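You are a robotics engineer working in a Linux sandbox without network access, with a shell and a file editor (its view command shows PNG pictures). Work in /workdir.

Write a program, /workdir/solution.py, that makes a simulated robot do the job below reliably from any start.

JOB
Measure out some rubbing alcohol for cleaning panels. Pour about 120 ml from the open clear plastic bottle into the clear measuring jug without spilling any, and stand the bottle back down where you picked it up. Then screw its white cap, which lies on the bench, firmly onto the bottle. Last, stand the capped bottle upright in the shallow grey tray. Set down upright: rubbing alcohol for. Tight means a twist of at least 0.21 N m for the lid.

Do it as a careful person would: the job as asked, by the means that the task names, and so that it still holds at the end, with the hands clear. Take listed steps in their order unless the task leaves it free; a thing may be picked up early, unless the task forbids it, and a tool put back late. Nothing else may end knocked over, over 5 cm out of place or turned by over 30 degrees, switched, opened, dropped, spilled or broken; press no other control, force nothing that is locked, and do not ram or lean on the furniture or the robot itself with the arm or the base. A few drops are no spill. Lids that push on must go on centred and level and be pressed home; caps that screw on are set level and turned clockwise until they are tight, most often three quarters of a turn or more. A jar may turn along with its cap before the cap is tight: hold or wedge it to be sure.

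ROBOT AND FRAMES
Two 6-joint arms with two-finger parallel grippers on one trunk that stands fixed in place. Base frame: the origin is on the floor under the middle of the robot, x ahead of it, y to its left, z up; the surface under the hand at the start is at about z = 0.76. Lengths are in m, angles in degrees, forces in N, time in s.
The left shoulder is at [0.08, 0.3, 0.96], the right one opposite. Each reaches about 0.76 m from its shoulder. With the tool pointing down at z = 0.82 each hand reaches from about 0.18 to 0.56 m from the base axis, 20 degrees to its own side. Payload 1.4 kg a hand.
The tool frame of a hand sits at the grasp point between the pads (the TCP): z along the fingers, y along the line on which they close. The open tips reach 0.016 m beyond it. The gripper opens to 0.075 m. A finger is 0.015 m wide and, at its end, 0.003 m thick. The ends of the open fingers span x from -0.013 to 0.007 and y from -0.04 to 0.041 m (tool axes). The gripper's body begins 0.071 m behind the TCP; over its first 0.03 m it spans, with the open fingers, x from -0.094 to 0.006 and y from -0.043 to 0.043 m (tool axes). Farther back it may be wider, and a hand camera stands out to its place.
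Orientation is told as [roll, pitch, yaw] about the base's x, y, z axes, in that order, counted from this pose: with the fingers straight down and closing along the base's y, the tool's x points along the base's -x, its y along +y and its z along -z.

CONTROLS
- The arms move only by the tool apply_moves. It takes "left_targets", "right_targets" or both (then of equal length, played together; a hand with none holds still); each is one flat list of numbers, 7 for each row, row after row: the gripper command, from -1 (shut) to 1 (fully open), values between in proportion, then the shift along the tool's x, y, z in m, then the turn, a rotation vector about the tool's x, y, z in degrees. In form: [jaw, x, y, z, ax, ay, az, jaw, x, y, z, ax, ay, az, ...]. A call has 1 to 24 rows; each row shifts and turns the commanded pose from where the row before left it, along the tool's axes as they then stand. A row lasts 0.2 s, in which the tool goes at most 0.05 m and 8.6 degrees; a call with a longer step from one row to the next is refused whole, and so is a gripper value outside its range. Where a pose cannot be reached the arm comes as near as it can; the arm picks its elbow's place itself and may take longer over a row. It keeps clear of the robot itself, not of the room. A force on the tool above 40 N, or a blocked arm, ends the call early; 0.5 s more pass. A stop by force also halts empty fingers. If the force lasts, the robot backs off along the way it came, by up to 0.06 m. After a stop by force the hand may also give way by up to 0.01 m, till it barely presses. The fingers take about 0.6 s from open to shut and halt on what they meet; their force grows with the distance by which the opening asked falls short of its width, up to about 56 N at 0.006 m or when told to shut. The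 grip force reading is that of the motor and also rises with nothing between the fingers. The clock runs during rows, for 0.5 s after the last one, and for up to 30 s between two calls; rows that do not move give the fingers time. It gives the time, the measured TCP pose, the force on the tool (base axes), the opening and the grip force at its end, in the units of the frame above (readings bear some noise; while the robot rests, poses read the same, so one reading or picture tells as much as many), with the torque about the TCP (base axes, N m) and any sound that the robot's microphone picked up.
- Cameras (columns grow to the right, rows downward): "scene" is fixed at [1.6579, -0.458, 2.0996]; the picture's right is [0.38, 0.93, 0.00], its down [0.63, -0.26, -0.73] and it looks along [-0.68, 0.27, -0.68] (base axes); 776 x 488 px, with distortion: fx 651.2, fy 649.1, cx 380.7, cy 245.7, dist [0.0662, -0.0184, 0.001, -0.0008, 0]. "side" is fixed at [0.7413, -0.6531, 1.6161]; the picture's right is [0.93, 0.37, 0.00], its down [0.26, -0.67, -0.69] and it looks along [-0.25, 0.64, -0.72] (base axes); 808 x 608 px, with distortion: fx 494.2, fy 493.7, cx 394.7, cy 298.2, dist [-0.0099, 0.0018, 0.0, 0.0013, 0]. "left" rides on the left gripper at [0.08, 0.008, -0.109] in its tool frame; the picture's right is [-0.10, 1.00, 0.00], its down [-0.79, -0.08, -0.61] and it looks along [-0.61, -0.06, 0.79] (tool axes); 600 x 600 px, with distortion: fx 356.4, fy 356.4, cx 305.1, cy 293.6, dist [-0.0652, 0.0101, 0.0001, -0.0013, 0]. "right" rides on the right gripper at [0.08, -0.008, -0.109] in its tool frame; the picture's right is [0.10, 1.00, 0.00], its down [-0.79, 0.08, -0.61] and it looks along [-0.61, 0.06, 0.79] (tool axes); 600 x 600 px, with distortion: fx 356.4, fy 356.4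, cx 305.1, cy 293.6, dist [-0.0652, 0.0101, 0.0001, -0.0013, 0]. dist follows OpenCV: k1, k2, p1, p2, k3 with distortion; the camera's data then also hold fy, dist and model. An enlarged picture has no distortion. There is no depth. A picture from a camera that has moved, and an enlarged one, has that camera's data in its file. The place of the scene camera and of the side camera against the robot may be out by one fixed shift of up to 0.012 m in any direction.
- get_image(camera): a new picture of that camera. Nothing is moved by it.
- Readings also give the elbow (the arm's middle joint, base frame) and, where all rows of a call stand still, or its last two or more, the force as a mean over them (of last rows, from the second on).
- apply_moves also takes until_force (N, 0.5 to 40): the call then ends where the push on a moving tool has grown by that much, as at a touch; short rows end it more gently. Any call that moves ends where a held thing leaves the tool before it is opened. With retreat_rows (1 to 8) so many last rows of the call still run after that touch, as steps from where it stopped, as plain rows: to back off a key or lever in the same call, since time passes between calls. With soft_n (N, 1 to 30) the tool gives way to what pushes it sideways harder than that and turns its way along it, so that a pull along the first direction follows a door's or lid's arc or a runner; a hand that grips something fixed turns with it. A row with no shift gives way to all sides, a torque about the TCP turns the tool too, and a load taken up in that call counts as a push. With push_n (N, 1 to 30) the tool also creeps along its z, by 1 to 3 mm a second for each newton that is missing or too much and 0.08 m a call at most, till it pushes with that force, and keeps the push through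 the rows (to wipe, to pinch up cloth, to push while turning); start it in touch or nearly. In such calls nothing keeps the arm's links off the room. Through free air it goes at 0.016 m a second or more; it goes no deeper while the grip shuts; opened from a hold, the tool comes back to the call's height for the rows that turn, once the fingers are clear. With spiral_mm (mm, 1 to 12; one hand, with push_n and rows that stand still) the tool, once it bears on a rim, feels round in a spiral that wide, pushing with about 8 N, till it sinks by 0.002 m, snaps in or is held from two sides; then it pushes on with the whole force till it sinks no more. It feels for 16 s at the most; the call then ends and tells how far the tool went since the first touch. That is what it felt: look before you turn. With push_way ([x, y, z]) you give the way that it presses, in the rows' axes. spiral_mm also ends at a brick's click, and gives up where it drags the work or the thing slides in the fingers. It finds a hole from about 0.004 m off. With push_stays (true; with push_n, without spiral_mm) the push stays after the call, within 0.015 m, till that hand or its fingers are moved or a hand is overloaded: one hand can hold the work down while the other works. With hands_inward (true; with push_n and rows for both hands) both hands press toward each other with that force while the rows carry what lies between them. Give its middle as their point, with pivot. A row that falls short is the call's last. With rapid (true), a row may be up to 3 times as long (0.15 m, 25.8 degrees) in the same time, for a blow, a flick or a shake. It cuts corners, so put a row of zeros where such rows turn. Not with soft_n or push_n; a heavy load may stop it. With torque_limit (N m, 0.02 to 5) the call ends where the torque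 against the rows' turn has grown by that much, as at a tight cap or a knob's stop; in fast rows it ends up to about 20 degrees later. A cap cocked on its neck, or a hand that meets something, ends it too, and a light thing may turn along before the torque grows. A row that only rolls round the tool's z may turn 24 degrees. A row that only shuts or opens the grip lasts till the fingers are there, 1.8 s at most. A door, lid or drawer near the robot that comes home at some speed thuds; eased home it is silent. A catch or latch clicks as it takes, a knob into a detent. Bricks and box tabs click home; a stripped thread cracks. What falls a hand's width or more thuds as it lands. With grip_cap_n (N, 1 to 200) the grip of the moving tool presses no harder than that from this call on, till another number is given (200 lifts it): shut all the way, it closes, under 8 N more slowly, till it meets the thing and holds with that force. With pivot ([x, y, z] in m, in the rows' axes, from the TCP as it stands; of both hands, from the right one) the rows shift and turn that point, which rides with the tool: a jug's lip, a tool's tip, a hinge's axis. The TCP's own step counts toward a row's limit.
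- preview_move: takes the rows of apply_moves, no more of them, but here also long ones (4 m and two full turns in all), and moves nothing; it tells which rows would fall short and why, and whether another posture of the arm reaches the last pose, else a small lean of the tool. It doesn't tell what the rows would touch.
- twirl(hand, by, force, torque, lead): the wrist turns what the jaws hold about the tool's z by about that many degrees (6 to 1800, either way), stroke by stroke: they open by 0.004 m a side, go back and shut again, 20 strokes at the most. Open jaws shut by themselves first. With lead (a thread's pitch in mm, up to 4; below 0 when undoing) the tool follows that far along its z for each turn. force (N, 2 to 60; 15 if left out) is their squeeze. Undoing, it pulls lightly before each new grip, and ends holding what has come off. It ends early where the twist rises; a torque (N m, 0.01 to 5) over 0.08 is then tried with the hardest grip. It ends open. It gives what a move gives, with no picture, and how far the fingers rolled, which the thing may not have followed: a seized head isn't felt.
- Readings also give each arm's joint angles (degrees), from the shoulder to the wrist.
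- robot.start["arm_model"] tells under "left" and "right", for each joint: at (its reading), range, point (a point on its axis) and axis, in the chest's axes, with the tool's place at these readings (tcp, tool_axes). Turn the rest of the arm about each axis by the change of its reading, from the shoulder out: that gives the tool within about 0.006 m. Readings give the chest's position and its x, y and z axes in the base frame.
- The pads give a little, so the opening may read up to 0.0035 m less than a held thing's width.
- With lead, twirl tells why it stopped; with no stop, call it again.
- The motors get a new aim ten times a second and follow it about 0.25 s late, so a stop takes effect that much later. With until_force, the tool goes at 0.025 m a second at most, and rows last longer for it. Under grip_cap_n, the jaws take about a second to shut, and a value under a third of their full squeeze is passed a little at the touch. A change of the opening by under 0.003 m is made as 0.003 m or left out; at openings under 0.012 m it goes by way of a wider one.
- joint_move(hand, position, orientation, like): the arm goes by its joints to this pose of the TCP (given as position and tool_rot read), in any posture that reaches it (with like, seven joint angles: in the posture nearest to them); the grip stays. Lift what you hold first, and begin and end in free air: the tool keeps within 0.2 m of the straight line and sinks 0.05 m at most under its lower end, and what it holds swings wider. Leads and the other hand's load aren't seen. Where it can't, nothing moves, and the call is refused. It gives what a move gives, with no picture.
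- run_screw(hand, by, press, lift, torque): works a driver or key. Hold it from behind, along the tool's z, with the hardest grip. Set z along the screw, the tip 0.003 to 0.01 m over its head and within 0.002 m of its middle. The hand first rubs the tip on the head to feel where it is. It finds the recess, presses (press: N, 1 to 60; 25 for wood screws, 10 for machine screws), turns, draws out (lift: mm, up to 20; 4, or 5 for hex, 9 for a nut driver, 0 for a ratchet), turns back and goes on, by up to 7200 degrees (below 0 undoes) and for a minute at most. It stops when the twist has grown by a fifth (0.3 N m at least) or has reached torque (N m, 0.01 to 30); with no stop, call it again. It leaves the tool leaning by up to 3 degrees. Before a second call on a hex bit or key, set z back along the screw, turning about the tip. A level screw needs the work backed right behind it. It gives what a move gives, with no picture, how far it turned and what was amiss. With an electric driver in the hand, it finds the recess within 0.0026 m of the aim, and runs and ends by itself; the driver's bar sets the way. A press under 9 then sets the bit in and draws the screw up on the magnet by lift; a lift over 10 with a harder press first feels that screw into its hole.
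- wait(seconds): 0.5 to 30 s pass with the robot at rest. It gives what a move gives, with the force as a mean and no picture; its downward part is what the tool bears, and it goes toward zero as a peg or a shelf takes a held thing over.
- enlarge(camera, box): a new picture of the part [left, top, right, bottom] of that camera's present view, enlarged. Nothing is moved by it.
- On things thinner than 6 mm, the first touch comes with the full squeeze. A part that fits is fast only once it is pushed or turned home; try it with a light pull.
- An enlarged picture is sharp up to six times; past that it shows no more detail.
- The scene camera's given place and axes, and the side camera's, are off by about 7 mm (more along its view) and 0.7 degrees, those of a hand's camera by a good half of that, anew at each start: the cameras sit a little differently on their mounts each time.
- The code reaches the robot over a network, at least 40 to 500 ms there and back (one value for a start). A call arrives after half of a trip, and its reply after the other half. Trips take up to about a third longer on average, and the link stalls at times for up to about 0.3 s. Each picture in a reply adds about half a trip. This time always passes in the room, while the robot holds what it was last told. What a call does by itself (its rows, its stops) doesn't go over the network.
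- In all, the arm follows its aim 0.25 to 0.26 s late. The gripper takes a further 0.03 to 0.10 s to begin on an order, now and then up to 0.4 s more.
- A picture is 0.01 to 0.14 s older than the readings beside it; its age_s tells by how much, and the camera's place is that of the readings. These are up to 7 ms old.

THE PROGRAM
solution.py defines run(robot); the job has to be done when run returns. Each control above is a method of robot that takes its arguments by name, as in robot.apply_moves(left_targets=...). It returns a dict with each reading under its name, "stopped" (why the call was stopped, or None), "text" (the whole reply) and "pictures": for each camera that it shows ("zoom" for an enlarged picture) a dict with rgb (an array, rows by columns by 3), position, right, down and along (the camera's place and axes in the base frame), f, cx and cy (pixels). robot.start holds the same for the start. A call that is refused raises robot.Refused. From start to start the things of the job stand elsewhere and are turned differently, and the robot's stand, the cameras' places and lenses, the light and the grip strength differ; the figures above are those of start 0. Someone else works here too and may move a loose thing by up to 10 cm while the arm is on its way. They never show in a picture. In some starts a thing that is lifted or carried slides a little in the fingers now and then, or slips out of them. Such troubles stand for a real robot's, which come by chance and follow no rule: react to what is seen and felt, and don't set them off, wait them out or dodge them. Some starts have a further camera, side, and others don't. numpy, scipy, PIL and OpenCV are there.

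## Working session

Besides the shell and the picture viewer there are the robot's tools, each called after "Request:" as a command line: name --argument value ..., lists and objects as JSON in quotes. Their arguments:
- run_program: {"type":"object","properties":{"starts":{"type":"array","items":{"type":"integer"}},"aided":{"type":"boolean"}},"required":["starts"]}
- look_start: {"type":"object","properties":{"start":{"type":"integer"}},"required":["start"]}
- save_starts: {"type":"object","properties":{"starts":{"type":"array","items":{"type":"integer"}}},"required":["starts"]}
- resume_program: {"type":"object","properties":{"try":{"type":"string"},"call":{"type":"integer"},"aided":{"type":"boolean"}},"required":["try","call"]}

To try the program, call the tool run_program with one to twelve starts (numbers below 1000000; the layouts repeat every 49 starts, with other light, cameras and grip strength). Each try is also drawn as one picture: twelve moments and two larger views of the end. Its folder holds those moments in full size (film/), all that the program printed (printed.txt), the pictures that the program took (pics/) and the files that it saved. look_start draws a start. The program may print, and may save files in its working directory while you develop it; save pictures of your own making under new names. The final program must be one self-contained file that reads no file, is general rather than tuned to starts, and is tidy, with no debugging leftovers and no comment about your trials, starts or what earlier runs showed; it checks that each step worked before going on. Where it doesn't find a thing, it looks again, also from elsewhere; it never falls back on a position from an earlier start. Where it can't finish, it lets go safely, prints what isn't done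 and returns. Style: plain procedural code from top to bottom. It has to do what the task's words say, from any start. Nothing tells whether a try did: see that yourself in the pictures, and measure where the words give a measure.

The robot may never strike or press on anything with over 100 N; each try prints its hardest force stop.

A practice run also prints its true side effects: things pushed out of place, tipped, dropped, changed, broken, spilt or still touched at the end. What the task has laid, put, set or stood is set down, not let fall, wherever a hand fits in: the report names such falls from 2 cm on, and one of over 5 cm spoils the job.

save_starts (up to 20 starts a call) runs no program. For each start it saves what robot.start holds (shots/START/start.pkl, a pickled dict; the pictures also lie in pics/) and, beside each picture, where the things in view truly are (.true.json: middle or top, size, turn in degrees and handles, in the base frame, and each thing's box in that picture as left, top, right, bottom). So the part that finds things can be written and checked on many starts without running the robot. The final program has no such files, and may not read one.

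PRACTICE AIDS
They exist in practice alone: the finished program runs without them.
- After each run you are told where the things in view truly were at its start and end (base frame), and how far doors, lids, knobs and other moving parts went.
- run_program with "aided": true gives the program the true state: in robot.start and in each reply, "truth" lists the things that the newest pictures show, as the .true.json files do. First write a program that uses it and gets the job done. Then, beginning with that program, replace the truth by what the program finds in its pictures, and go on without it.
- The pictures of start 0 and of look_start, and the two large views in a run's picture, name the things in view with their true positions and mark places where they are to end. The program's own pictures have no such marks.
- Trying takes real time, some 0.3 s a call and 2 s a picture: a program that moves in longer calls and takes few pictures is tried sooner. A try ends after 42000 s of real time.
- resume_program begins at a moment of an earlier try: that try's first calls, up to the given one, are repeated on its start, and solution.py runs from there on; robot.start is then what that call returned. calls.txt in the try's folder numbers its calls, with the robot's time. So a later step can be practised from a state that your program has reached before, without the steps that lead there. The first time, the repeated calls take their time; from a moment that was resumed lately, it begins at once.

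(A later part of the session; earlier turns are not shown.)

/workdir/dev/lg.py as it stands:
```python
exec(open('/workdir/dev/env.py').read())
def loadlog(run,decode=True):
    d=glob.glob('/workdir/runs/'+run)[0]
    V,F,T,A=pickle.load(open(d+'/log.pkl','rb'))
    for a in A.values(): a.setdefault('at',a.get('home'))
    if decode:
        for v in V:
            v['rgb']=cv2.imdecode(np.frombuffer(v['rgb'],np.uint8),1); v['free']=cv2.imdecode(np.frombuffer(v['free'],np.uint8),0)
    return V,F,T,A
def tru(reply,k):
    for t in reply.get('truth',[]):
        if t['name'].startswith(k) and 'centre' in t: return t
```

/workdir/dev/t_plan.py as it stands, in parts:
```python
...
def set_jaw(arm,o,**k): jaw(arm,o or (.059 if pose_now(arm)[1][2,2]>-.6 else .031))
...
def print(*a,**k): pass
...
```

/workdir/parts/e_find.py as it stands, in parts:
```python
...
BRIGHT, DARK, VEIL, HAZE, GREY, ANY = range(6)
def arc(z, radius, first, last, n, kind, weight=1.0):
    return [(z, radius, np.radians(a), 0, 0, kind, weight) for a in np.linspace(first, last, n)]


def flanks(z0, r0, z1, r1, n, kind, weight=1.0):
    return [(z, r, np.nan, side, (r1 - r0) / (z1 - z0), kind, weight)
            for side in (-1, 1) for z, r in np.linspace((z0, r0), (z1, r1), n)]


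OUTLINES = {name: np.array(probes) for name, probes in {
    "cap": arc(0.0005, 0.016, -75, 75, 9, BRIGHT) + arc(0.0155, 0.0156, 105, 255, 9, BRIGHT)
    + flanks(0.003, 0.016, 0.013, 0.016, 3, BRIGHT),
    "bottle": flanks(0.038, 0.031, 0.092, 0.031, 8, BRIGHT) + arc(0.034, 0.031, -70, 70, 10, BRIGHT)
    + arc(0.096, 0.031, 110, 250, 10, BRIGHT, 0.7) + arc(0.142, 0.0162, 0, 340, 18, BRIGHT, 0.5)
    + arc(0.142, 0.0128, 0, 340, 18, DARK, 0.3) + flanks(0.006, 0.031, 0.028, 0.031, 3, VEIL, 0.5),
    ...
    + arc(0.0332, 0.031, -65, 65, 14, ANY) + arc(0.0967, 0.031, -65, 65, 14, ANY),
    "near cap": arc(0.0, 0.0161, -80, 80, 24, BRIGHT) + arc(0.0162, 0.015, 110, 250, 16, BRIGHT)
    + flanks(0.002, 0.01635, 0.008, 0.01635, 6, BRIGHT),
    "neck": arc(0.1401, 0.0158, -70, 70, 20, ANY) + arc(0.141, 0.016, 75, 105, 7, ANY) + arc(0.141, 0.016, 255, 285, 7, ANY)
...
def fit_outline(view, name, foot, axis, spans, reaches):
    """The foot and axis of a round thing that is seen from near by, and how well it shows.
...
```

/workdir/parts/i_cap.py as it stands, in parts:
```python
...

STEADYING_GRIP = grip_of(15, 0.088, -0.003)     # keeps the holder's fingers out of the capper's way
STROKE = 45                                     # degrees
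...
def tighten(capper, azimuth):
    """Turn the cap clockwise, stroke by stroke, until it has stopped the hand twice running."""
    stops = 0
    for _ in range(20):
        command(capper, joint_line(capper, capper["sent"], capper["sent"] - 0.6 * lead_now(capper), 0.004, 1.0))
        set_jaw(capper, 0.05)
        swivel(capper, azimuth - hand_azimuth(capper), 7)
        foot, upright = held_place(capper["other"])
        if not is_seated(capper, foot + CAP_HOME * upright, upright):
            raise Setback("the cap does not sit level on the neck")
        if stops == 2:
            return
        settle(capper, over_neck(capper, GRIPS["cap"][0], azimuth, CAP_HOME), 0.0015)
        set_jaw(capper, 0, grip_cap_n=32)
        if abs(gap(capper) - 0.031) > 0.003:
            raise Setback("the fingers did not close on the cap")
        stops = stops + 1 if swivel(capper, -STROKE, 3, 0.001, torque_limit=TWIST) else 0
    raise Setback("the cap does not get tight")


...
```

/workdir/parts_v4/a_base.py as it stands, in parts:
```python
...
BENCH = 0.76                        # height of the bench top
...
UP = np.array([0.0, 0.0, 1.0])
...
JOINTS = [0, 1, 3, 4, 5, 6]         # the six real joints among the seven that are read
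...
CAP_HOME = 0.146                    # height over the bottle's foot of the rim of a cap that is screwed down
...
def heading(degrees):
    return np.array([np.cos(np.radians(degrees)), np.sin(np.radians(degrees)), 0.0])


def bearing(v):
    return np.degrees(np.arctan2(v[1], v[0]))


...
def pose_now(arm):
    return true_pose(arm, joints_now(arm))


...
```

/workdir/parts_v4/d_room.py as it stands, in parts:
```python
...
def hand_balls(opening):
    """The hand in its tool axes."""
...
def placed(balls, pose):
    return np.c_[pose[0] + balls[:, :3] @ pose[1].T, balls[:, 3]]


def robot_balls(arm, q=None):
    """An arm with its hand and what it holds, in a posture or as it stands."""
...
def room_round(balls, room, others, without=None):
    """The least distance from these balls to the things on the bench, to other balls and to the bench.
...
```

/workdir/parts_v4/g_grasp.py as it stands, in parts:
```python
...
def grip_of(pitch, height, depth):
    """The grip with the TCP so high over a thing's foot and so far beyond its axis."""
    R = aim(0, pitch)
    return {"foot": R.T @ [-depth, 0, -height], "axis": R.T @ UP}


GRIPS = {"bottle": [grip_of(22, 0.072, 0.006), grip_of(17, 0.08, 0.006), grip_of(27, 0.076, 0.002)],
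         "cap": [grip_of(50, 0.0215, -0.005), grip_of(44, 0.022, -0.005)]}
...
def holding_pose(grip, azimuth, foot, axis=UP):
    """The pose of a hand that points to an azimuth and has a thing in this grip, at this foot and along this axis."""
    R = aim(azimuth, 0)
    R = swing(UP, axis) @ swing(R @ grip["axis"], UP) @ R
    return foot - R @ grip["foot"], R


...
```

```bash
cd /workdir && cat dev/fits.py dev/trace.py; python3 dev/fits.py 036_start266 49 50 51; sed -n 60,126p runs/036_start264/log.txt | cut -c1-200
```

```text
# fits.py run i1 i2 ... : draw the fits of these views
exec(open('/workdir/dev/lg.py').read())
V,F,T,A=loadlog(sys.argv[1]); ims=[]
for i in map(int,sys.argv[2:]):
    v=V[i]; im=bgr(v,.8)
    for f in F:
        if f['i']==i: show_outline(im,v,OUTLINES[f['name']],f['out'][0],f['out'][1],(0,0,255) if f['name']=='neck' else (0,200,0))
    im=cv2.resize(im,(500,500),interpolation=cv2.INTER_AREA)[::-1,::-1].copy(); cv2.putText(im,str(i),(5,20),0,.7,(0,255,255),2); ims.append(im)
tile(ims,3)
# trace.py run from to
exec(open('/workdir/dev/lg.py').read())
import re
V,F,T,A=loadlog(sys.argv[1],False)
for t,h,st,r,sent,poses in T:
    if float(sys.argv[2])<=t<=float(sys.argv[3]):
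        p,R=poses[h][0]; b=tru(r,'rub'); l=tru(r,'lid')
        print(re.sub(r' +',' ',' '.join(map(str,(t,h[0],'<'.join(s for s in st if s not in('command','play')),p.round(3),'az %.0f pitch %.0f'%(bearing(R[:,2]),np.degrees(np.arcsin(-R[2,2]))),r[h+'_finger_gap'],r[h+'_finger_force'],b and (b['centre'],b['tilt'],b['yaw']),l and len(sys.argv)>4 and (l['centre'],l['tilt']))))))
  find cap 8 [ 0.3837 -0.08    0.76  ] err [ 4. -0.] 
  find tray 8 [ 0.4521 -0.5248  0.76  ] err [4. 1.] 
  find jug 8 [0.3848 0.1247 0.76  ] err [2. 0.] 
  find bottle 8 [ 0.4698 -0.2735  0.76  ] err [3. 1.] 
look_round l t 212.4 (1727)  R[ 0.467 -0.274  0.839]/0/-147 L[ 0.38  -0.08   0.768]/0/-90 gap 0.075 0.1
plan_capping l t 212.4 (1728) left first False [ 0.4544 -0.1     0.76  ] az 90 R[ 0.467 -0.274  0.839]/0/-147 L[ 0.38  -0.08   0.768]/0/-90 gap 0.075 0.1
  find bottle 1 [ 0.4681 -0.2717  0.76  ] err [1. 2.] moved 1
set_jaw r t 223.1 (1750) 0.075 p [ 0.3858 -0.2876  1.0039] R[ 0.467 -0.274  0.839]/0/-147 L[ 0.38  -0.08   0.768]/0/-90 gap 0.075 0.0
  fit 43 near bottle see_near<see_standing<take_hold<pick_up 227.1 d [ 4.8 -3.8  0.9] lean 0.0 sc 0.59
  fit 44 near bottle see_near<see_standing<take_hold<pick_up 234.6 d [ 0.2 -0.3  0.6] lean 0.0 sc 0.45
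set_jaw r t 240.2 (1787) 0.000 p [ 0.4772 -0.2795  0.8326] R[ 0.468 -0.273  0.839]/1/-147 L[ 0.38  -0.08   0.768]/0/-90 gap 0.057 23.6
take_hold r t 240.2 (1787)  R[ 0.468 -0.273  0.839]/1/-147 L[ 0.38  -0.08   0.768]/0/-90 gap 0.057 23.6
  fit 45 near bottle see_near<check_held<pick_up<pick_bottle_for 243.1 d [ 2.7 -0.2  1. ] lean 1.2 sc 0.41
pick_up r t 243.1 (1798)  R[ 0.467 -0.272  0.876]/1/-147 L[ 0.38  -0.08   0.768]/0/-90 gap 0.057 23.2
bring_over r t 249.3 (1816) [ 0.4544 -0.1     0.76  ] az 47 R[ 0.451 -0.104  0.879]/1/-64 L[ 0.38  -0.08   0.768]/0/-90 gap 0.0568 23.6
  fit 46 near bottle see_near<check_held<set_down<carry_bottle 249.3 d [ 1.5 -0.4 -0.5] lean 0.3 sc 0.38
unload r t 254.8 (1839) foot [ 0.4543 -0.0988  0.7612] R[ 0.448 -0.105  0.839]/0/-64 L[ 0.38  -0.08   0.768]/0/-90 gap 0.0568 23.4
unload r t 255.8 (1842) foot [ 0.4542 -0.0986  0.7614] R[ 0.448 -0.105  0.839]/0/-64 L[ 0.38  -0.08   0.768]/0/-90 gap 0.0568 23.1
set_jaw r t 257.6 (1846) 0.075 p [ 0.4568 -0.0969  0.8319] R[ 0.448 -0.106  0.839]/0/-64 L[ 0.38  -0.08   0.768]/0/-90 gap 0.0747 0.1
back_out r t 259.9 (1852)  R[ 0.448 -0.106  0.839]/0/-64 L[ 0.38  -0.08   0.768]/0/-90 gap 0.0747 0.0
  fit 47 near bottle see_near<see_standing<let_go<set_down 259.9 d [-0.9 -2.8  1.7] lean 0.0 sc 0.57
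set_down r t 264.6 (1863)  R[ 0.448 -0.106  0.839]/0/-64 L[ 0.38  -0.08   0.768]/0/-90 gap 0.0747 0.0
  find cap 1 [ 0.3804 -0.0791  0.76  ] err [0. 1.] moved 3
set_jaw l t 273.7 (1880) 0.055 p [ 0.3433 -0.0617  0.8889] R[ 0.448 -0.106  0.839]/0/-64 L[ 0.38  -0.08   0.768]/0/-90 gap 0.055 0.1
  fit 49 near cap see_near<see_standing<take_hold<pick_up 278.4 d [ 3.3 -1.5 -0.6] lean 0.0 sc 0.69
  fit 50 near cap see_near<see_standing<take_hold<pick_up 287.2 d [ 0.8  1.7 -0.2] lean 0.0 sc 0.59
set_jaw l t 294.1 (1933) 0.000 p [ 0.3805 -0.0747  0.7801] R[ 0.448 -0.106  0.839]/0/-64 L[ 0.381 -0.079  0.768]/0/-90 gap 0.0307 25.5
take_hold l t 294.1 (1933)  R[ 0.448 -0.106  0.839]/0/-64 L[ 0.381 -0.079  0.768]/0/-90 gap 0.0307 25.5
  fit 51 near cap see_near<check_held<pick_up<screw_cap 297.4 d [0.4 1.1 0.4] lean 0.3 sc 0.52
pick_up l t 297.4 (1944)  R[ 0.448 -0.106  0.839]/0/-64 L[ 0.381 -0.077  0.808]/1/-90 gap 0.0307 24.9
set_jaw r t 305.2 (1966) 0.075 p [ 0.3156 -0.3602  1.0801] R[ 0.448 -0.106  0.839]/0/-64 L[ 0.449 -0.1    0.963]/0/-102 gap 0.0747 0.1
  fit 52 near bottle see_near<see_standing<take_hold<screw_cap 310.1 d [-4.9  2.8  2.2] lean 0.0 sc 0.38
  fit 53 near bottle see_near<see_standing<take_hold<screw_cap 320.0 d [ 1.2 -0.7 -0.6] lean 0.0 sc 0.46
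set_jaw r t 324.4 (2024) 0.000 p [ 0.4477 -0.1031  0.8487] R[ 0.447 -0.106  0.839]/0/-64 L[ 0.45  -0.1    0.963]/0/-102 gap 0.0585 22.4
take_hold r t 324.4 (2024)  R[ 0.447 -0.106  0.839]/0/-64 L[ 0.45  -0.1    0.963]/0/-102 gap 0.0585 22.4
  fit 54 near cap see_near<check_held<screw_cap 324.4 d [ 0.3  0.8 -0.2] lean 0.2 sc 0.65
  fit 55 near cap see_cap<line_up<seat_cap<screw_cap 329.9 d [ 0.7 -0.1 -0.4] lean 0.3 sc 0.57
  fit 55 neck see_cap<line_up<seat_cap<screw_cap 329.9 d [-0.1 -9.1 -2.6] lean 0.0 sc 0.63
line_up l t 329.9 (2048) off [ -1.5  13.8 174.8] R[ 0.447 -0.106  0.839]/0/-64 L[ 0.444 -0.091  0.943]/9/-102 gap 0.0307 25.6
  fit 56 near cap see_cap<line_up<seat_cap<screw_cap 336.2 d [-0.1  0.3  0.5] lean 0.2 sc 0.65
  fit 56 neck see_cap<line_up<seat_cap<screw_cap 336.2 d [-0.4  0.4 -0. ] lean 0.0 sc 0.63
line_up l t 336.2 (2072) off [ -4.1   3.  173. ] R[ 0.447 -0.106  0.839]/0/-64 L[ 0.441 -0.102  0.941]/9/-102 gap 0.0307 25.5
  fit 57 near cap see_cap<is_seated<seat_cap<screw_cap 344.7 d [ 0.2 -0.4 -0.1] lean 3.2 sc 0.63
  fit 57 neck see_cap<is_seated<seat_cap<screw_cap 344.7 d [-0.6  0.7 -2. ] lean 0.0 sc 0.60
is_seated l t 344.7 (2109) True R[ 0.448 -0.108  0.84 ]/2/-66 L[ 0.449 -0.111  0.917]/2/-99 gap 0.0307 24.8
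seat_cap l t 344.7 (2109)  R[ 0.448 -0.108  0.84 ]/2/-66 L[ 0.449 -0.111  0.917]/2/-99 gap 0.0307 24.8
swivel l t 349.9 (2128) -45 az -86 stop False tq 0.14 -0.14 R[ 0.448 -0.108  0.84 ]/1/-65 L[ 0.448 -0.11   0.917]/2/-143 gap 0.0305 25.2
set_jaw l t 353.0 (2139) 0.050 p [ 0.449  -0.1071  0.9273] R[ 0.448 -0.108  0.84 ]/2/-65 L[ 0.448 -0.11   0.917]/2/-144 gap 0.0495 0.1
swivel l t 355.4 (2146) 44 az -41 stop False tq -0.08 -0.02 R[ 0.448 -0.109  0.84 ]/2/-65 L[ 0.449 -0.111  0.917]/2/-144 gap 0.0495 0.2
  fit 58 near cap see_cap<is_seated<tighten<screw_cap 355.4 d [-1.  -0.7  1.4] lean 1.5 sc 0.55
  fit 58 neck see_cap<is_seated<tighten<screw_cap 355.4 d [-0.3  0.6 -1.7] lean 0.0 sc 0.42
is_seated l t 355.4 (2151) True R[ 0.448 -0.109  0.84 ]/2/-65 L[ 0.449 -0.111  0.917]/2/-144 gap 0.0495 0.2
set_jaw l t 362.5 (2175) 0.000 p [ 0.4487 -0.1131  0.9325] R[ 0.448 -0.109  0.84 ]/2/-66 L[ 0.449 -0.111  0.917]/2/-144 gap 0.0305 30.9
swivel l t 366.6 (2189) -45 az -86 stop False tq 0.1 -0.01 R[ 0.449 -0.109  0.84 ]/2/-65 L[ 0.449 -0.111  0.916]/2/172 gap 0.0305 30.6
set_jaw l t 369.4 (2197) 0.050 p [ 0.4484 -0.1129  0.932 ] R[ 0.45  -0.109  0.84 ]/2/-65 L[ 0.449 -0.111  0.916]/2/172 gap 0.0505 0.1
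swivel l t 371.9 (2206) 44 az -42 stop False tq -0.1 0.08 R[ 0.451 -0.111  0.84 ]/2/-66 L[ 0.451 -0.114  0.916]/2/172 gap 0.0505 0.1
  fit 59 near cap see_cap<is_seated<tighten<screw_cap 371.9 d [ 2.  -3.1 -1.9] lean 0.9 sc 0.59
  fit 59 neck see_cap<is_seated<tighten<screw_cap 371.9 d [-2.1  3.1 -0. ] lean 0.0 sc 0.52
is_seated l t 371.9 (2209) True R[ 0.451 -0.111  0.84 ]/2/-66 L[ 0.451 -0.114  0.916]/2/172 gap 0.0505 0.1
set_jaw l t 379.0 (2235) 0.000 p [ 0.4547 -0.1202  0.933 ] R[ 0.451 -0.113  0.84 ]/2/-66 L[ 0.452 -0.115  0.916]/2/171 gap 0.03 32.3
swivel l t 383.1 (2250) -45 az -86 stop False tq 0.17 0.01 R[ 0.453 -0.113  0.84 ]/2/-66 L[ 0.452 -0.116  0.916]/2/127 gap 0.03 31.9
set_jaw l t 386.5 (2265) 0.050 p [ 0.4539 -0.1234  0.9332] R[ 0.453 -0.113  0.84 ]/2/-66 L[ 0.452 -0.115  0.916]/2/127 gap 0.0498 0.1
swivel l t 389.0 (2274) 44 az -43 stop False tq -0.27 0.22 R[ 0.454 -0.115  0.84 ]/2/-67 L[ 0.454 -0.119  0.916]/2/126 gap 0.0498 0.0
  fit 60 near cap see_cap<is_seated<tighten<screw_cap 389.0 d [-1.3  1.6 -0.4] lean 2.3 sc 0.64
  fit 60 neck see_cap<is_seated<tighten<screw_cap 389.0 d [-0.2  0.4 -0.6] lean 0.0 sc 0.55
is_seated l t 389.0 (2278) True R[ 0.454 -0.115  0.84 ]/2/-67 L[ 0.454 -0.119  0.916]/2/126 gap 0.0498 0.0
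set_jaw l t 395.5 (2301) 0.000 p [ 0.4582 -0.1236  0.9328] R[ 0.455 -0.117  0.84 ]/3/-67 L[ 0.455 -0.12   0.916]/3/127 gap 0.0302 31.6
```

```bash
cd /workdir && cat > /tmp/t.py <<'EOF'
exec(open('/workdir/dev/lg.py').read())
V,F,T,A=loadlog('036_start264',False)
for t,h,st,r,sent,poses in T:
    if 355<=t<=436 and h=='left':
        q=np.array(r['left_joint angles'])[JOINTS]
        print(t,'<'.join(s for s in st if s not in('command','play')),q.round(0),(sent-q).round(1),np.round(r['left_wrist_force']),np.round(r['right_wrist_force']),poses['right'][0][0].round(3))
EOF
python3 /tmp/t.py | sed 's/  */ /g' | cut -c1-190; grep -n SHORT runs/036_start264/log.txt
```

```text
355.4 follow<swivel [47. 40. 71. 28. 94. 4.] [ 0.6 -0.8 0.1 -0.5 0.1 0.5] [ 5. -4. 1.] [-2. -0. 2.] [ 0.449 -0.104 0.849]
358.0 follow<move [48. 40. 67. 32. 94. 4.] [ 0.6 0. -0.4 -0.5 -0.2 0.4] [-1. 2. -1.] [-3. -1. 2.] [ 0.449 -0.104 0.849]
359.0 follow<move [48. 40. 66. 32. 94. 4.] [ 0.5 0.8 -0.9 -0.4 -0.3 0.3] [-5. 7. -2.] [-2. -1. 2.] [ 0.449 -0.105 0.849]
360.1 follow<move [48. 41. 65. 34. 94. 4.] [ 0.5 0.9 -0.1 -1.6 -0.3 0.2] [-6. 7. -1.] [-2. -0. 1.] [ 0.449 -0.105 0.849]
362.5 set_jaw<tighten<screw_cap [48. 42. 65. 33. 94. 4.] [ 0.4 0.3 0.2 -0.8 -0.4 0.2] [-3. 3. 1.] [-2. -0. 3.] [ 0.449 -0.105 0.849]
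366.6 follow<swivel [ 42. 50. 49. 49. 63. -37.] [ 0. 0.9 -0.8 0.3 -1. -1.1] [-0. 0. 2.] [-2. 0. 1.] [ 0.45 -0.105 0.849]
367.6 tighten<screw_cap [ 42. 50. 49. 49. 63. -37.] [ 0. 0.3 -0.3 0.1 -0.4 -0.5] [-2. 2. 0.] [-1. -1. 2.] [ 0.45 -0.105 0.849]
369.4 set_jaw<tighten<screw_cap [ 42. 50. 49. 49. 63. -37.] [ 0. 0.3 -0.3 0.1 -0.4 -0.5] [-2. 1. 0.] [-2. -0. 2.] [ 0.45 -0.105 0.849]
371.9 follow<swivel [47. 42. 65. 34. 93. 3.] [ 0.5 -0.5 -0.1 -1.9 0.1 0.7] [ 5. -3. 0.] [-1. -2. 1.] [ 0.451 -0.107 0.849]
374.3 follow<move [48. 43. 65. 34. 95. 4.] [ 0.6 -0.3 -0.7 -3.1 -0.3 0.9] [-7. 10. -3.] [-1. -2. 2.] [ 0.451 -0.107 0.849]
375.6 follow<move [48. 43. 64. 34. 95. 4.] [ 0.7 -0.2 -0.6 -4.4 -1.1 0.5] [1. 1. 0.] [-2. -2. 2.] [ 0.451 -0.108 0.849]
376.6 follow<move [48. 43. 64. 33. 95. 4.] [ 0.8 -0. -0.6 -4.7 -1.5 0.5] [ 5. -3. 3.] [-1. -2. 0.] [ 0.452 -0.109 0.849]
379.0 set_jaw<tighten<screw_cap [48. 43. 64. 31. 94. 4.] [ 0.6 -0. -0.6 -2.7 -1.2 0.3] [-2. 5. -0.] [-2. -2. 2.] [ 0.451 -0.108 0.849]
383.1 follow<swivel [ 42. 51. 48. 48. 62. -36.] [ 0.2 0.8 -2. -1.4 -1.7 -0.8] [-1. 1. 0.] [-2. -2. 1.] [ 0.453 -0.108 0.849]
384.7 tighten<screw_cap [ 42. 52. 47. 48. 62. -36.] [ 0.2 -0. -0.1 -1.2 -0.6 -0.3] [ 5. -2. 1.] [-1. -2. 1.] [ 0.453 -0.108 0.849]
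386.5 set_jaw<tighten<screw_cap [ 42. 52. 47. 48. 62. -36.] [ 0.2 -0. -0.1 -0.6 -0.6 -0.3] [1. 0. 1.] [-1. -2. 0.] [ 0.453 -0.108 0.849]
389.0 follow<swivel [48. 42. 64. 33. 93. 3.] [ 0.4 0.6 -0.4 -3.8 0.9 1. ] [-0. 2. 2.] [-1. -2. 1.] [ 0.454 -0.11 0.85 ]
391.2 follow<move [48. 43. 63. 34. 95. 4.] [ 0.4 1.4 -0.7 -4.8 0.7 1. ] [-8. 11. 2.] [-1. -2. 1.] [ 0.455 -0.111 0.85 ]
392.2 follow<move [48. 43. 62. 34. 95. 4.] [ 0.2 1.8 -0.5 -6. 0.5 1. ] [-9. 11. 3.] [-0. -2. 1.] [ 0.455 -0.111 0.85 ]
393.2 follow<move [48. 43. 62. 34. 94. 4.] [ 0.2 2.1 -0.3 -6.6 0.3 1. ] [-12. 14. 3.] [ 1. -4. -0.] [ 0.455 -0.112 0.849]
395.5 set_jaw<tighten<screw_cap [48. 44. 62. 32. 94. 4.] [ 0.3 1.5 0.3 -4.6 0.3 0.7] [-4. 6. 3.] [-1. -2. 1.] [ 0.455 -0.111 0.849]
399.5 follow<swivel [ 42. 53. 45. 48. 62. -34.] [ 0.1 2. -1. -2.7 0.3 -2.2] [ 2. -0. 6.] [-0. -3. 2.] [ 0.455 -0.112 0.85 ]
401.1 tighten<screw_cap [ 42. 53. 45. 48. 62. -34.] [ 0.1 0.6 -0. -1.5 0.3 -0.9] [-11. 10. 0.] [-0. -4. 1.] [ 0.455 -0.112 0.85 ]
402.9 set_jaw<tighten<screw_cap [ 42. 53. 46. 47. 62. -34.] [ 0. 0.9 -0.9 -0.3 0.6 -0.7] [-2. 2. 2.] [ 0. -1. 1.] [ 0.455 -0.111 0.849]
405.4 follow<swivel [47. 45. 62. 33. 94. 3.] [ 0.7 0.2 0.1 -4. 0.4 0.8] [4. 0. 4.] [-0. -3. 0.] [ 0.456 -0.112 0.849]
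407.8 follow<move [48. 45. 62. 34. 95. 4.] [ 1.1 0.1 -0.5 -3.7 -0.6 0.7] [-2. 7. -0.] [-0. -3. 2.] [ 0.456 -0.112 0.849]
409.0 follow<move [48. 45. 61. 34. 96. 4.] [ 1.3 -0.1 -0.7 -3.8 -2. 0.5] [0. 4. 0.] [-0. -4. 0.] [ 0.456 -0.112 0.849]
410.1 follow<move [48. 45. 61. 34. 96. 4.] [ 1.6 -0.6 -0.3 -4.4 -3.5 0.4] [-6. 13. -3.] [-2. -3. 0.] [ 0.455 -0.112 0.849]
412.3 set_jaw<tighten<screw_cap [48. 45. 60. 34. 94. 4.] [ 1.2 -0.7 0.1 -4.1 -2.1 0.5] [ 2. 3. -1.] [-0. -3. 1.] [ 0.454 -0.111 0.849]
416.7 follow<swivel [ 42. 54. 43. 51. 64. -37.] [ 0.8 0.3 -1.8 -2.4 -2.6 -1.1] [-10. 11. 1.] [-0. -4. 0.] [ 0.454 -0.11 0.85 ]
418.6 tighten<screw_cap [ 42. 54. 42. 51. 64. -37.] [ 0.4 -0.4 0.3 -1.8 -1. -0.4] [-6. 7. 0.] [ 0. -4. 1.] [ 0.455 -0.11 0.85 ]
420.4 set_jaw<tighten<screw_cap [ 42. 54. 42. 51. 64. -37.] [ 0.4 -0.4 0.3 -1.6 -1. -0.4] [-1. 4. -0.] [-0. -2. 1.] [ 0.454 -0.108 0.85 ]
423.4 follow<swivel [48. 45. 60. 37. 93. 3.] [ 0.9 0.2 0.3 -4.7 0.3 1.3] [0. 3. 3.] [ 3. -4. 1.] [ 0.455 -0.111 0.85 ]
425.8 follow<move [48. 45. 60. 36. 96. 4.] [ 0.9 0.3 0.3 -6.6 -0.6 1.1] [0. 4. 4.] [ 4. -6. 0.] [ 0.456 -0.112 0.85 ]
426.8 follow<move [48. 45. 60. 35. 95. 4.] [ 1.1 0.4 0.2 -7.5 -1.3 1. ] [-1. 6. 3.] [ 3. -5. 0.] [ 0.457 -0.114 0.85 ]
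429.0 set_jaw<regroup [47. 45. 61. 35. 96. 4.] [ 0.6 0.1 -0.1 0.7 -1.4 0.1] [0. 5. 3.] [ 2. -6. -0.] [ 0.457 -0.116 0.85 ]
431.7 back_out<regroup [49. 36. 57. 42. 94. 5.] [ -0.3 3.8 -10.1 12.5 1. -0.5] [ 5. -5. 0.] [ 2. -1. 1.] [ 0.451 -0.105 0.85 ]
432.7 stand_easy<back_out [49. 36. 57. 42. 94. 5.] [ 0. -0.1 0.1 -0. 0. 0. ] [-2. 2. -2.] [ 1. -1. 0.] [ 0.451 -0.105 0.85 ]
434.4 set_jaw<regroup [49. 36. 57. 42. 94. 5.] [ 0. -0.1 -0. -0. 0. 0. ] [-1. 2. -1.] [ 1. -2. 1.] [ 0.451 -0.105 0.85 ]
```

View /workdir/v/a.png

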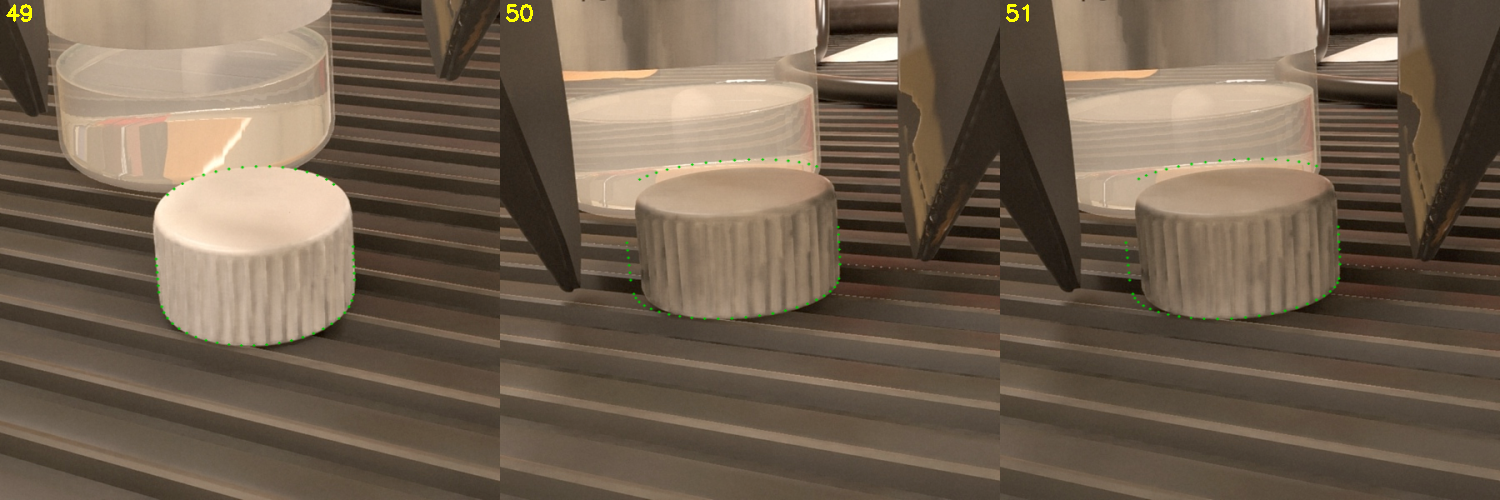

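```bash
cd /workdir && python3 dev/fits.py 036_start264 57 58 59 60 61 62; ls runs/036_start264/film; cat dev/lg.py
```

```text
00_0s.png
01_28s.png
02_62s.png
03_103s.png
04_129s.png
05_165s.png
06_212s.png
07_270s.png
08_336s.png
09_465s.png
10_580s.png
11_687s.png
exec(open('/workdir/dev/env.py').read())
def loadlog(run,decode=True):
    d=glob.glob('/workdir/runs/'+run)[0]
    V,F,T,A=pickle.load(open(d+'/log.pkl','rb'))
    for a in A.values(): a.setdefault('at',a.get('home'))
    if decode:
        for v in V:
            v['rgb']=cv2.imdecode(np.frombuffer(v['rgb'],np.uint8),1); v['free']=cv2.imdecode(np.frombuffer(v['free'],np.uint8),0)
    return V,F,T,A
def tru(reply,k):
    for t in reply.get('truth',[]):
        if t['name'].startswith(k) and 'centre' in t: return t
```

View /workdir/v/a.png

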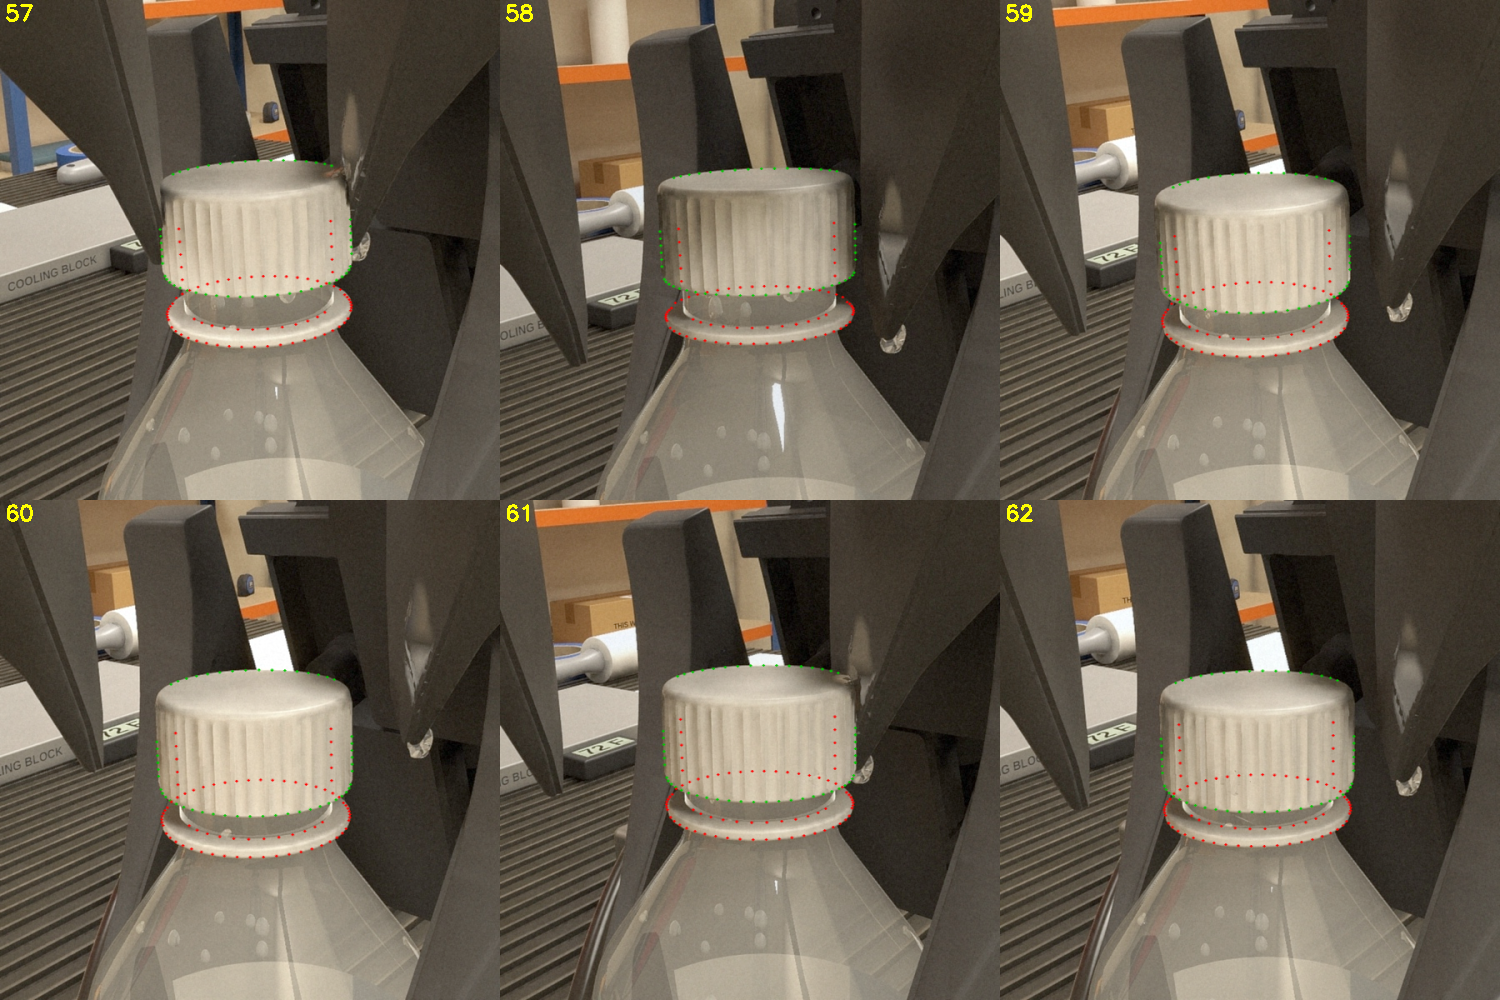

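```bash
cd /workdir && cat > /tmp/t.py <<'EOF'
exec(open('/workdir/dev/lg.py').read())
V,F,T,A=loadlog('036_start264',False)
L,R=A['left'],A['right']; L['other']=R; R['other']=L
for t,h,st,r,sent,poses in T:
    if t in (355.4,360.1,376.6,383.1,393.2,426.8,431.7) and h=='left':
        L['reply']=R['reply']=r; L['held']=R['held']=None
        a,b=robot_balls(L),robot_balls(R)
        D=cdist(a[:,:3],b[:,:3])-a[:,3:]-b[:,3]; i,j=np.unravel_index(D.argmin(),D.shape)
        pl,Rl=pose_now(L); pr,Rr=pose_now(R)
        j_=tru(r,'meas'); jug={'foot':np.r_[j_['centre'][:2],BENCH]-.014*heading(j_['yaw']),'azimuth':j_['yaw']}
        print(t,'%.3f'%D.min(),(Rl.T@(a[i,:3]-pl)).round(3),(Rr.T@(b[j,:3]-pr)).round(3),'jug %.3f'%room_round(a,{'jug':jug},np.array([[9,9,9,0.]])),r['left_elbow'],r['left_torque'],r['right_torque'])
        print('   ',pl.round(4),'pitch %.1f'%np.degrees(np.arcsin(-Rl[2,2])))
print(L['range'],L['offsets'])
EOF
python3 /tmp/t.py; python3 - <<'EOF'
import cv2
a=cv2.imread('/workdir/runs/036_start264/film/08_336s.png'); print(a.shape)
EOF
```

```text
355.4 -0.000 [-0.013 -0.034 -0.04 ] [-0.081  0.044 -0.06 ] jug 0.063 [0.1901, 0.16, 1.161] [0.03, 0.07, -0.08] [-0.01, 0.01, -0.02]
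    [ 0.448  -0.1029  0.9142] pitch 50.3
360.1 0.001 [ 0.002 -0.03  -0.02 ] [-0.081  0.043 -0.06 ] jug 0.080 [0.1901, 0.157, 1.159] [-0.13, -0.04, -0.08] [0.26, 0.06, 0.02]
    [ 0.4473 -0.1089  0.934 ] pitch 50.6
376.6 0.002 [ 0.002 -0.03  -0.02 ] [-0.081  0.044 -0.06 ] jug 0.079 [0.1931, 0.153, 1.154] [0.02, 0.03, -0.01] [0.54, 0.14, 0.13]
    [ 0.4523 -0.1129  0.929 ] pitch 50.2
383.1 0.007 [-0.018  0.018 -0.   ] [-0.081 -0.044 -0.06 ] jug 0.057 [0.2281, 0.1491, 1.1248] [0.18, 0.06, 0.17] [-0.02, -0.01, 0.01]
    [ 0.4529 -0.122   0.9327] pitch 48.2
393.2 -0.000 [ 0.002 -0.03  -0.02 ] [-0.081  0.043 -0.06 ] jug 0.082 [0.194, 0.1509, 1.152] [-0.2, 0.02, -0.29] [0.92, 0.36, 0.31]
    [ 0.4523 -0.1163  0.9308] pitch 50.2
426.8 -0.001 [-0.003 -0.034 -0.04 ] [-0.081  0.043 -0.06 ] jug 0.082 [0.1981, 0.1471, 1.147] [-0.11, 0.02, -0.13] [0.81, 0.34, 0.19]
    [ 0.454  -0.1168  0.9256] pitch 51.2
431.7 0.045 [ 0.005 -0.039  0.014] [-0.082  0.031 -0.078] jug 0.141 [0.1739, 0.1689, 1.1751] [0.0, -0.05, 0.03] [-0.08, 0.06, 0.0]
    [ 0.4354 -0.1143  1.0226] pitch 45.2
[[-148.  173.]
 [ -88.  118.]
 [   2.  175.]
 [ -88.   88.]
 [   2.  178.]
 [-118.  118.]] [-0.1902  0.2485  0.6699 -0.2873 -0.8865  1.3727]
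(400, 640, 3)
```

View /workdir/runs/036_start264/film/08_336s.png

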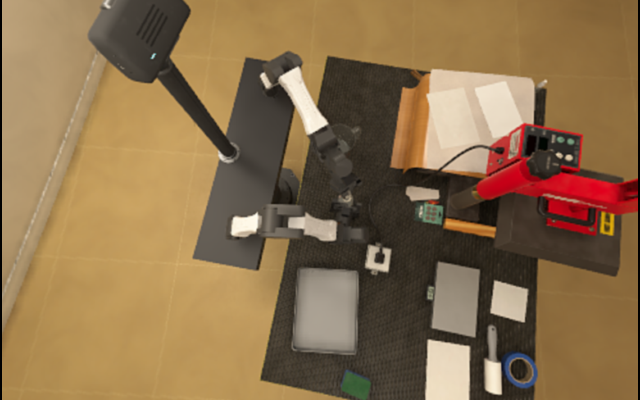

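```bash
cd /workdir && cat > /tmp/t.py <<'EOF'
exec(open('/workdir/dev/env.py').read())
foot=np.array([0,0,0.])
def hb(grip,az,f,op): return placed(hand_balls(op),holding_pose(grip,az,f))
for name,g in (('15/.088/-3',grip_of(15,.088,-.003)),('15/.088/+3',grip_of(15,.088,.003)),('15/.088/-8',grip_of(15,.088,-.008)),('12/.092/-3',grip_of(12,.092,-.003)),('15/.082/-3',grip_of(15,.082,-.003)),('10/.095/-3',grip_of(10,.095,-.003))):
    b=hb(g,90,foot,.058)
    print(name,'lowest %.3f'%(b[:,2]-b[:,3]).min())
    for op in (.05,.044,.031):
        row=[]
        for az in (-35,-42,-50,-58,-66,-90):
            a=hb(GRIPS['cap'][0],az,foot+CAP_HOME*UP,op)
            row.append('%5.1f'%(1000*(cdist(a[:,:3],b[:,:3])-a[:,3:]-b[:,3]).min()))
        print('   op',op,*row)
EOF
python3 /tmp/t.py
cat > /tmp/t2.py <<'EOF'
exec(open('/workdir/dev/lg.py').read())
for d in sorted(glob.glob('/workdir/runs/03[46]_*')):
    V,F,T,A=loadlog(os.path.basename(d),False)
    L,R=A['left'],A['right']; L['other']=R; R['other']=L; o=[]
    for t,h,st,r,sent,poses in T:
        if 'move' in st or 'set_jaw' in st and 'tighten' in st:
            if 'set_jaw' in st and 'tighten' in st and r[h+'_finger_gap']<.04:
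                r=prev; L['reply']=R['reply']=r; L['held']=R['held']=None
                a,b=robot_balls(L),robot_balls(R); oh='right' if h=='left' else 'left'
                bt=tru(r,'rub'); pr,Rr=poses[oh][0]
                o.append('%.0f(%.1f,%+.0f)'%(1000*(cdist(a[:,:3],b[:,:3])-a[:,3:]-b[:,3]).min(),np.linalg.norm(r[oh+'_torque'][:2]),1000*(pr-bt['centre'])@heading(bearing(Rr[:,2]))))
        prev=r
    print(d[-12:],*o)
EOF
python3 /tmp/t2.py
```

```text
15/.088/-3 lowest 0.014
   op 0.05   7.0   8.2   8.0   8.0   8.8  11.1
   op 0.044  10.0  10.6  10.9  10.9  11.6  12.7
   op 0.031  15.1  16.3  17.4  17.4  17.7  17.0
15/.088/+3 lowest 0.014
   op 0.05   1.8   3.9   5.7   4.7   4.9   6.8
   op 0.044   4.8   6.8   8.2   7.7   7.9   8.7
   op 0.031   9.9  13.0  13.7  14.1  14.2  13.6
15/.088/-8 lowest 0.014
   op 0.05  10.6  11.2  10.9  11.5  11.3  15.2
   op 0.044  13.1  13.8  13.9  14.4  14.0  16.6
   op 0.031  18.9  19.6  20.4  20.7  20.1  20.4
12/.092/-3 lowest 0.011
   op 0.05   8.3   8.7   9.8  10.2   9.5  13.0
   op 0.044  10.9  11.4  12.8  13.1  12.3  14.5
   op 0.031  16.7  17.5  18.8  19.5  18.6  18.5
15/.082/-3 lowest 0.008
   op 0.05   7.9  10.4   9.3   9.3  10.3  14.0
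   op 0.044  10.8  12.9  12.1  12.1  12.9  15.4
   op 0.031  17.0  18.8  18.3  18.3  18.8  19.3
10/.095/-3 lowest 0.009
   op 0.05   8.7   9.4  11.2  11.0  10.2  14.4
   op 0.044  11.5  12.2  13.9  14.0  13.1  15.9
   op 0.031  17.6  18.4  19.9  20.0  19.4  19.7
034_start206 7(0.0,+1) 5(0.1,-1) 5(0.1,-1) 5(0.2,-1) 6(0.1,-2) 6(0.1,-1)
034_start211 2(0.2,+4) 3(0.1,+3) 3(0.1,+4) 1(0.3,+4) 0(0.2,+4) 1(0.4,+6) 0(0.3,+6)
034_start214 11(0.1,-3) 12(0.1,-3) 10(0.1,-3) 9(0.1,-4) 11(0.1,-4) 10(0.1,-4)
034_start230 8(0.1,-3) 8(0.1,-4) 8(0.1,-5) 9(0.1,-5) 8(0.1,-6) 8(0.0,-5)
036_start253 2(0.1,+0) 3(0.2,+0) 2(0.0,-1) 3(0.0,-2) 5(0.0,-1) 2(0.1,-2) 2(0.1,-2)
036_start264 1(0.3,+4) 2(0.6,+6) -0(1.0,+7) -1(0.4,+7) 3(0.5,+4) 2(0.2,+4) 3(0.1,+3)
036_start266 6(0.1,+1) 5(0.1,-0) 6(0.0,-1) 6(0.0,-1) 5(0.2,-2) 5(0.1,-2) 4(0.0,-1)
036_start275 4(0.0,+2) 3(0.0,+1) 4(0.2,+1) 2(0.1,+1) 3(0.1,-0) 3(0.1,-1) 3(0.0,-1)
```

```bash
cd /workdir && cat > dev/t_cap2.py <<'EOF'
exec(open('/workdir/dev/lg.py').read())
cv2.setNumThreads(1)
var=sys.argv[1]
O=OUTLINES['near cap']
if var=='top': O[24:40,5]=ANY
if var=='all': O[:,5]=ANY
if var=='topflank': O[24:,5]=ANY
n=0; bad=[]; sc=[]
for d in sorted(glob.glob('/workdir/runs/03[46]_*')+glob.glob('/workdir/runs/025_*')):
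    V,F,T,A=loadlog(os.path.basename(d))
    for f in F:
        if f['name']!='near cap': continue
        v=V[f['i']]; v['free'][:]=255
        r=fit_outline(v,'near cap',f['foot'],f['axis'],f['spans'],f['reaches']); v.pop('shades')
        e=np.linalg.norm(r[0]-f['out'][0])*1000; n+=1; sc.append(r[2])
        if e>1.2 or r[2]<.4: bad.append('%s:%d %s e%.1f %.2f->%.2f'%(d[-12:].replace('_start','_'),f['i'],v['tag'].split('<')[1][:7],e,f['out'][2],r[2]))
print(var,n,'mean %.3f'%np.mean(sc)); print('\n'.join(bad))
EOF
export OMP_NUM_THREADS=1 OPENBLAS_NUM_THREADS=1; (timeout 560 python3 dev/t_cap2.py top > /tmp/a & timeout 560 python3 dev/t_cap2.py topflank > /tmp/b; wait); cat /tmp/a /tmp/b
```

```text
top 219 mean 0.628
025_193:68 check_h e1.6 0.54->0.57
036_266:50 see_sta e8.4 0.19->0.52
036_266:51 see_sta e9.1 0.21->0.51
topflank 219 mean 0.629
025_193:68 check_h e1.7 0.54->0.57
036_266:50 see_sta e8.4 0.19->0.52
036_266:51 see_sta e9.1 0.21->0.51
```

```bash
cd /workdir && cp -r parts parts_v5 && python3 - <<'EOF'
import re
def sub(f,a,b):
    s=open(f).read(); assert s.count(a)==1,(f,a,s.count(a)); open(f,'w').write(s.replace(a,b))
sub('parts/e_find.py',"""arc(0.0162, 0.015, 110, 250, 16, BRIGHT)
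    + flanks(0.002, 0.01635, 0.008, 0.01635, 6, BRIGHT),""","""arc(0.0162, 0.015, 110, 250, 16, ANY)
    + flanks(0.002, 0.01635, 0.008, 0.01635, 6, ANY),""")
sub('parts/i_cap.py',"grip_of(15, 0.088, -0.003)     #","grip_of(15, 0.087, -0.006)     #")
sub('parts/i_cap.py',"set_jaw(capper, 0.05)","set_jaw(capper, 0.046)")
EOF
bash dev/plan_all.sh > v/plan.txt; wc -l v/plan.txt; grep -c '!!!!' v/plan.txt; head -5 v/plan.txt
```

```text
49 v/plan.txt
0
0 Sl (0.47,0.12) d35 a110 1s l:screw_/6 T40/-30/c19 e96 9s
1 Sl (0.54,0.02) d84 a100 1s l:screw_/6 T40/+0/c19 e52 8s
2 Sl (0.40,-0.14) d139 a80 2s l:screw_/6 T40/+30/c19 e52 10s
3 Sl (0.46,0.08) d58 a110 2s l:screw_/6 T40/+30/c19 e96 9s
4 Sl (0.45,-0.10) d129 a90 3s l:screw_/6 T40/-10/c19 e55 11s
```

```bash
cd /workdir && for d in runs/02[45]_* runs/03[46]_*; do echo "$d: $(grep -E 'SLID|MOVED|SOUND' $d/log.txt | grep -v -E "swivel|tighten|dip" | sed "s/'command', //; s/'play', //; s/'follow', //; s/  */ /g" | cut -c1-70 | tr '\n' ';' | cut -c1-420)"; done
```

```text
runs/024_start105: 
runs/024_start109:  SLID 111.2 rub [ 3. 2. -1.] ['tilt_bottle']; SLID 123.8 rub [5. 1. 1.] ['go', 'go_to'];
runs/024_start113:  SLID 84.0 rub [68. 0. 5.] ['move']; SLID 169.9 rub [ 6. -0. 1.] ['go', 'go_to']; SLID 172.7 rub [ 4. -0. -1.] ['go', 'go_to']; SLID 281.5 lid [-0. -5. -2.] ['go', 'rest']; SLID 349.4 lid [-1. 5. 2.] ['go', 'go_to'];
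runs/024_start117:  SLID 94.8 rub [102. 3. 46.] ['go', 'go_to']; SLID 224.1 rub [4. 2. 0.] ['tilt_bottle'];
runs/025_start158:  SLID 135.4 rub [ 4. 1. -3.] ['go', 'go_to'];
runs/025_start169:  MOVED 55.5 mea [73. 42. 0.] 0 ['go', 'go_to', 'take_hold'];
runs/025_start187: 
runs/025_start193: 
runs/034_start206:  SLID 81.3 rub [-3. 2. 4.] ['go', 'go_to']; SLID 115.8 rub [ 4. 2. -1.] ['tilt_bottle']; MOVED 410.9 rub [ 1. -6. 0.] 0 ['back_out', 'let_go', 'screw_cap'];
runs/034_start211:  SLID 311.4 lid [ 0. -5. -1.] ['go', 'rest']; SLID 368.2 lid [-1. 4. -1.] ['go', 'go_to'];
runs/034_start214:  SLID 155.7 rub [ 6. -1. 2.] ['go', 'go_to'];
runs/034_start230: 
runs/036_start253:  SLID 253.6 lid [-1. 4. -1.] ['go', 'go_to'];
runs/036_start264:  MOVED 443.9 rub [ 1. -4. 0.] 0 ['back_out', 'let_go', 'regroup'];
runs/036_start266: 
runs/036_start275: 
```

```bash
cd /workdir && grep -h '^pick_up' runs/03[46]_*/log.txt runs/025*/log.txt | python3 -c "
import sys,re
o=[]
for l in sys.stdin:
    m=re.findall(r'([RL])\[([^\]]*)\]',l); g=float(l.split('gap')[1].split()[0])
    d={k:[float(x) for x in v.split()] for k,v in m}
    try: o.append(round(1000*(d['R'][2]-.839) if g>.05 else 1000*(d['L'][2]-.768)))
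    except KeyError: pass
print(sorted(o))"
```

```text
[17, 18, 19, 22, 23, 24, 24, 28, 31, 32, 32, 33, 33, 34, 34, 34, 34, 34, 35, 35, 35, 35, 36, 36, 36, 36, 36, 36, 36, 37, 37, 37, 37, 37, 38, 38, 38, 39, 39, 39, 40, 40, 40, 41, 41, 41, 41, 41, 42, 42, 42, 42, 43]
```

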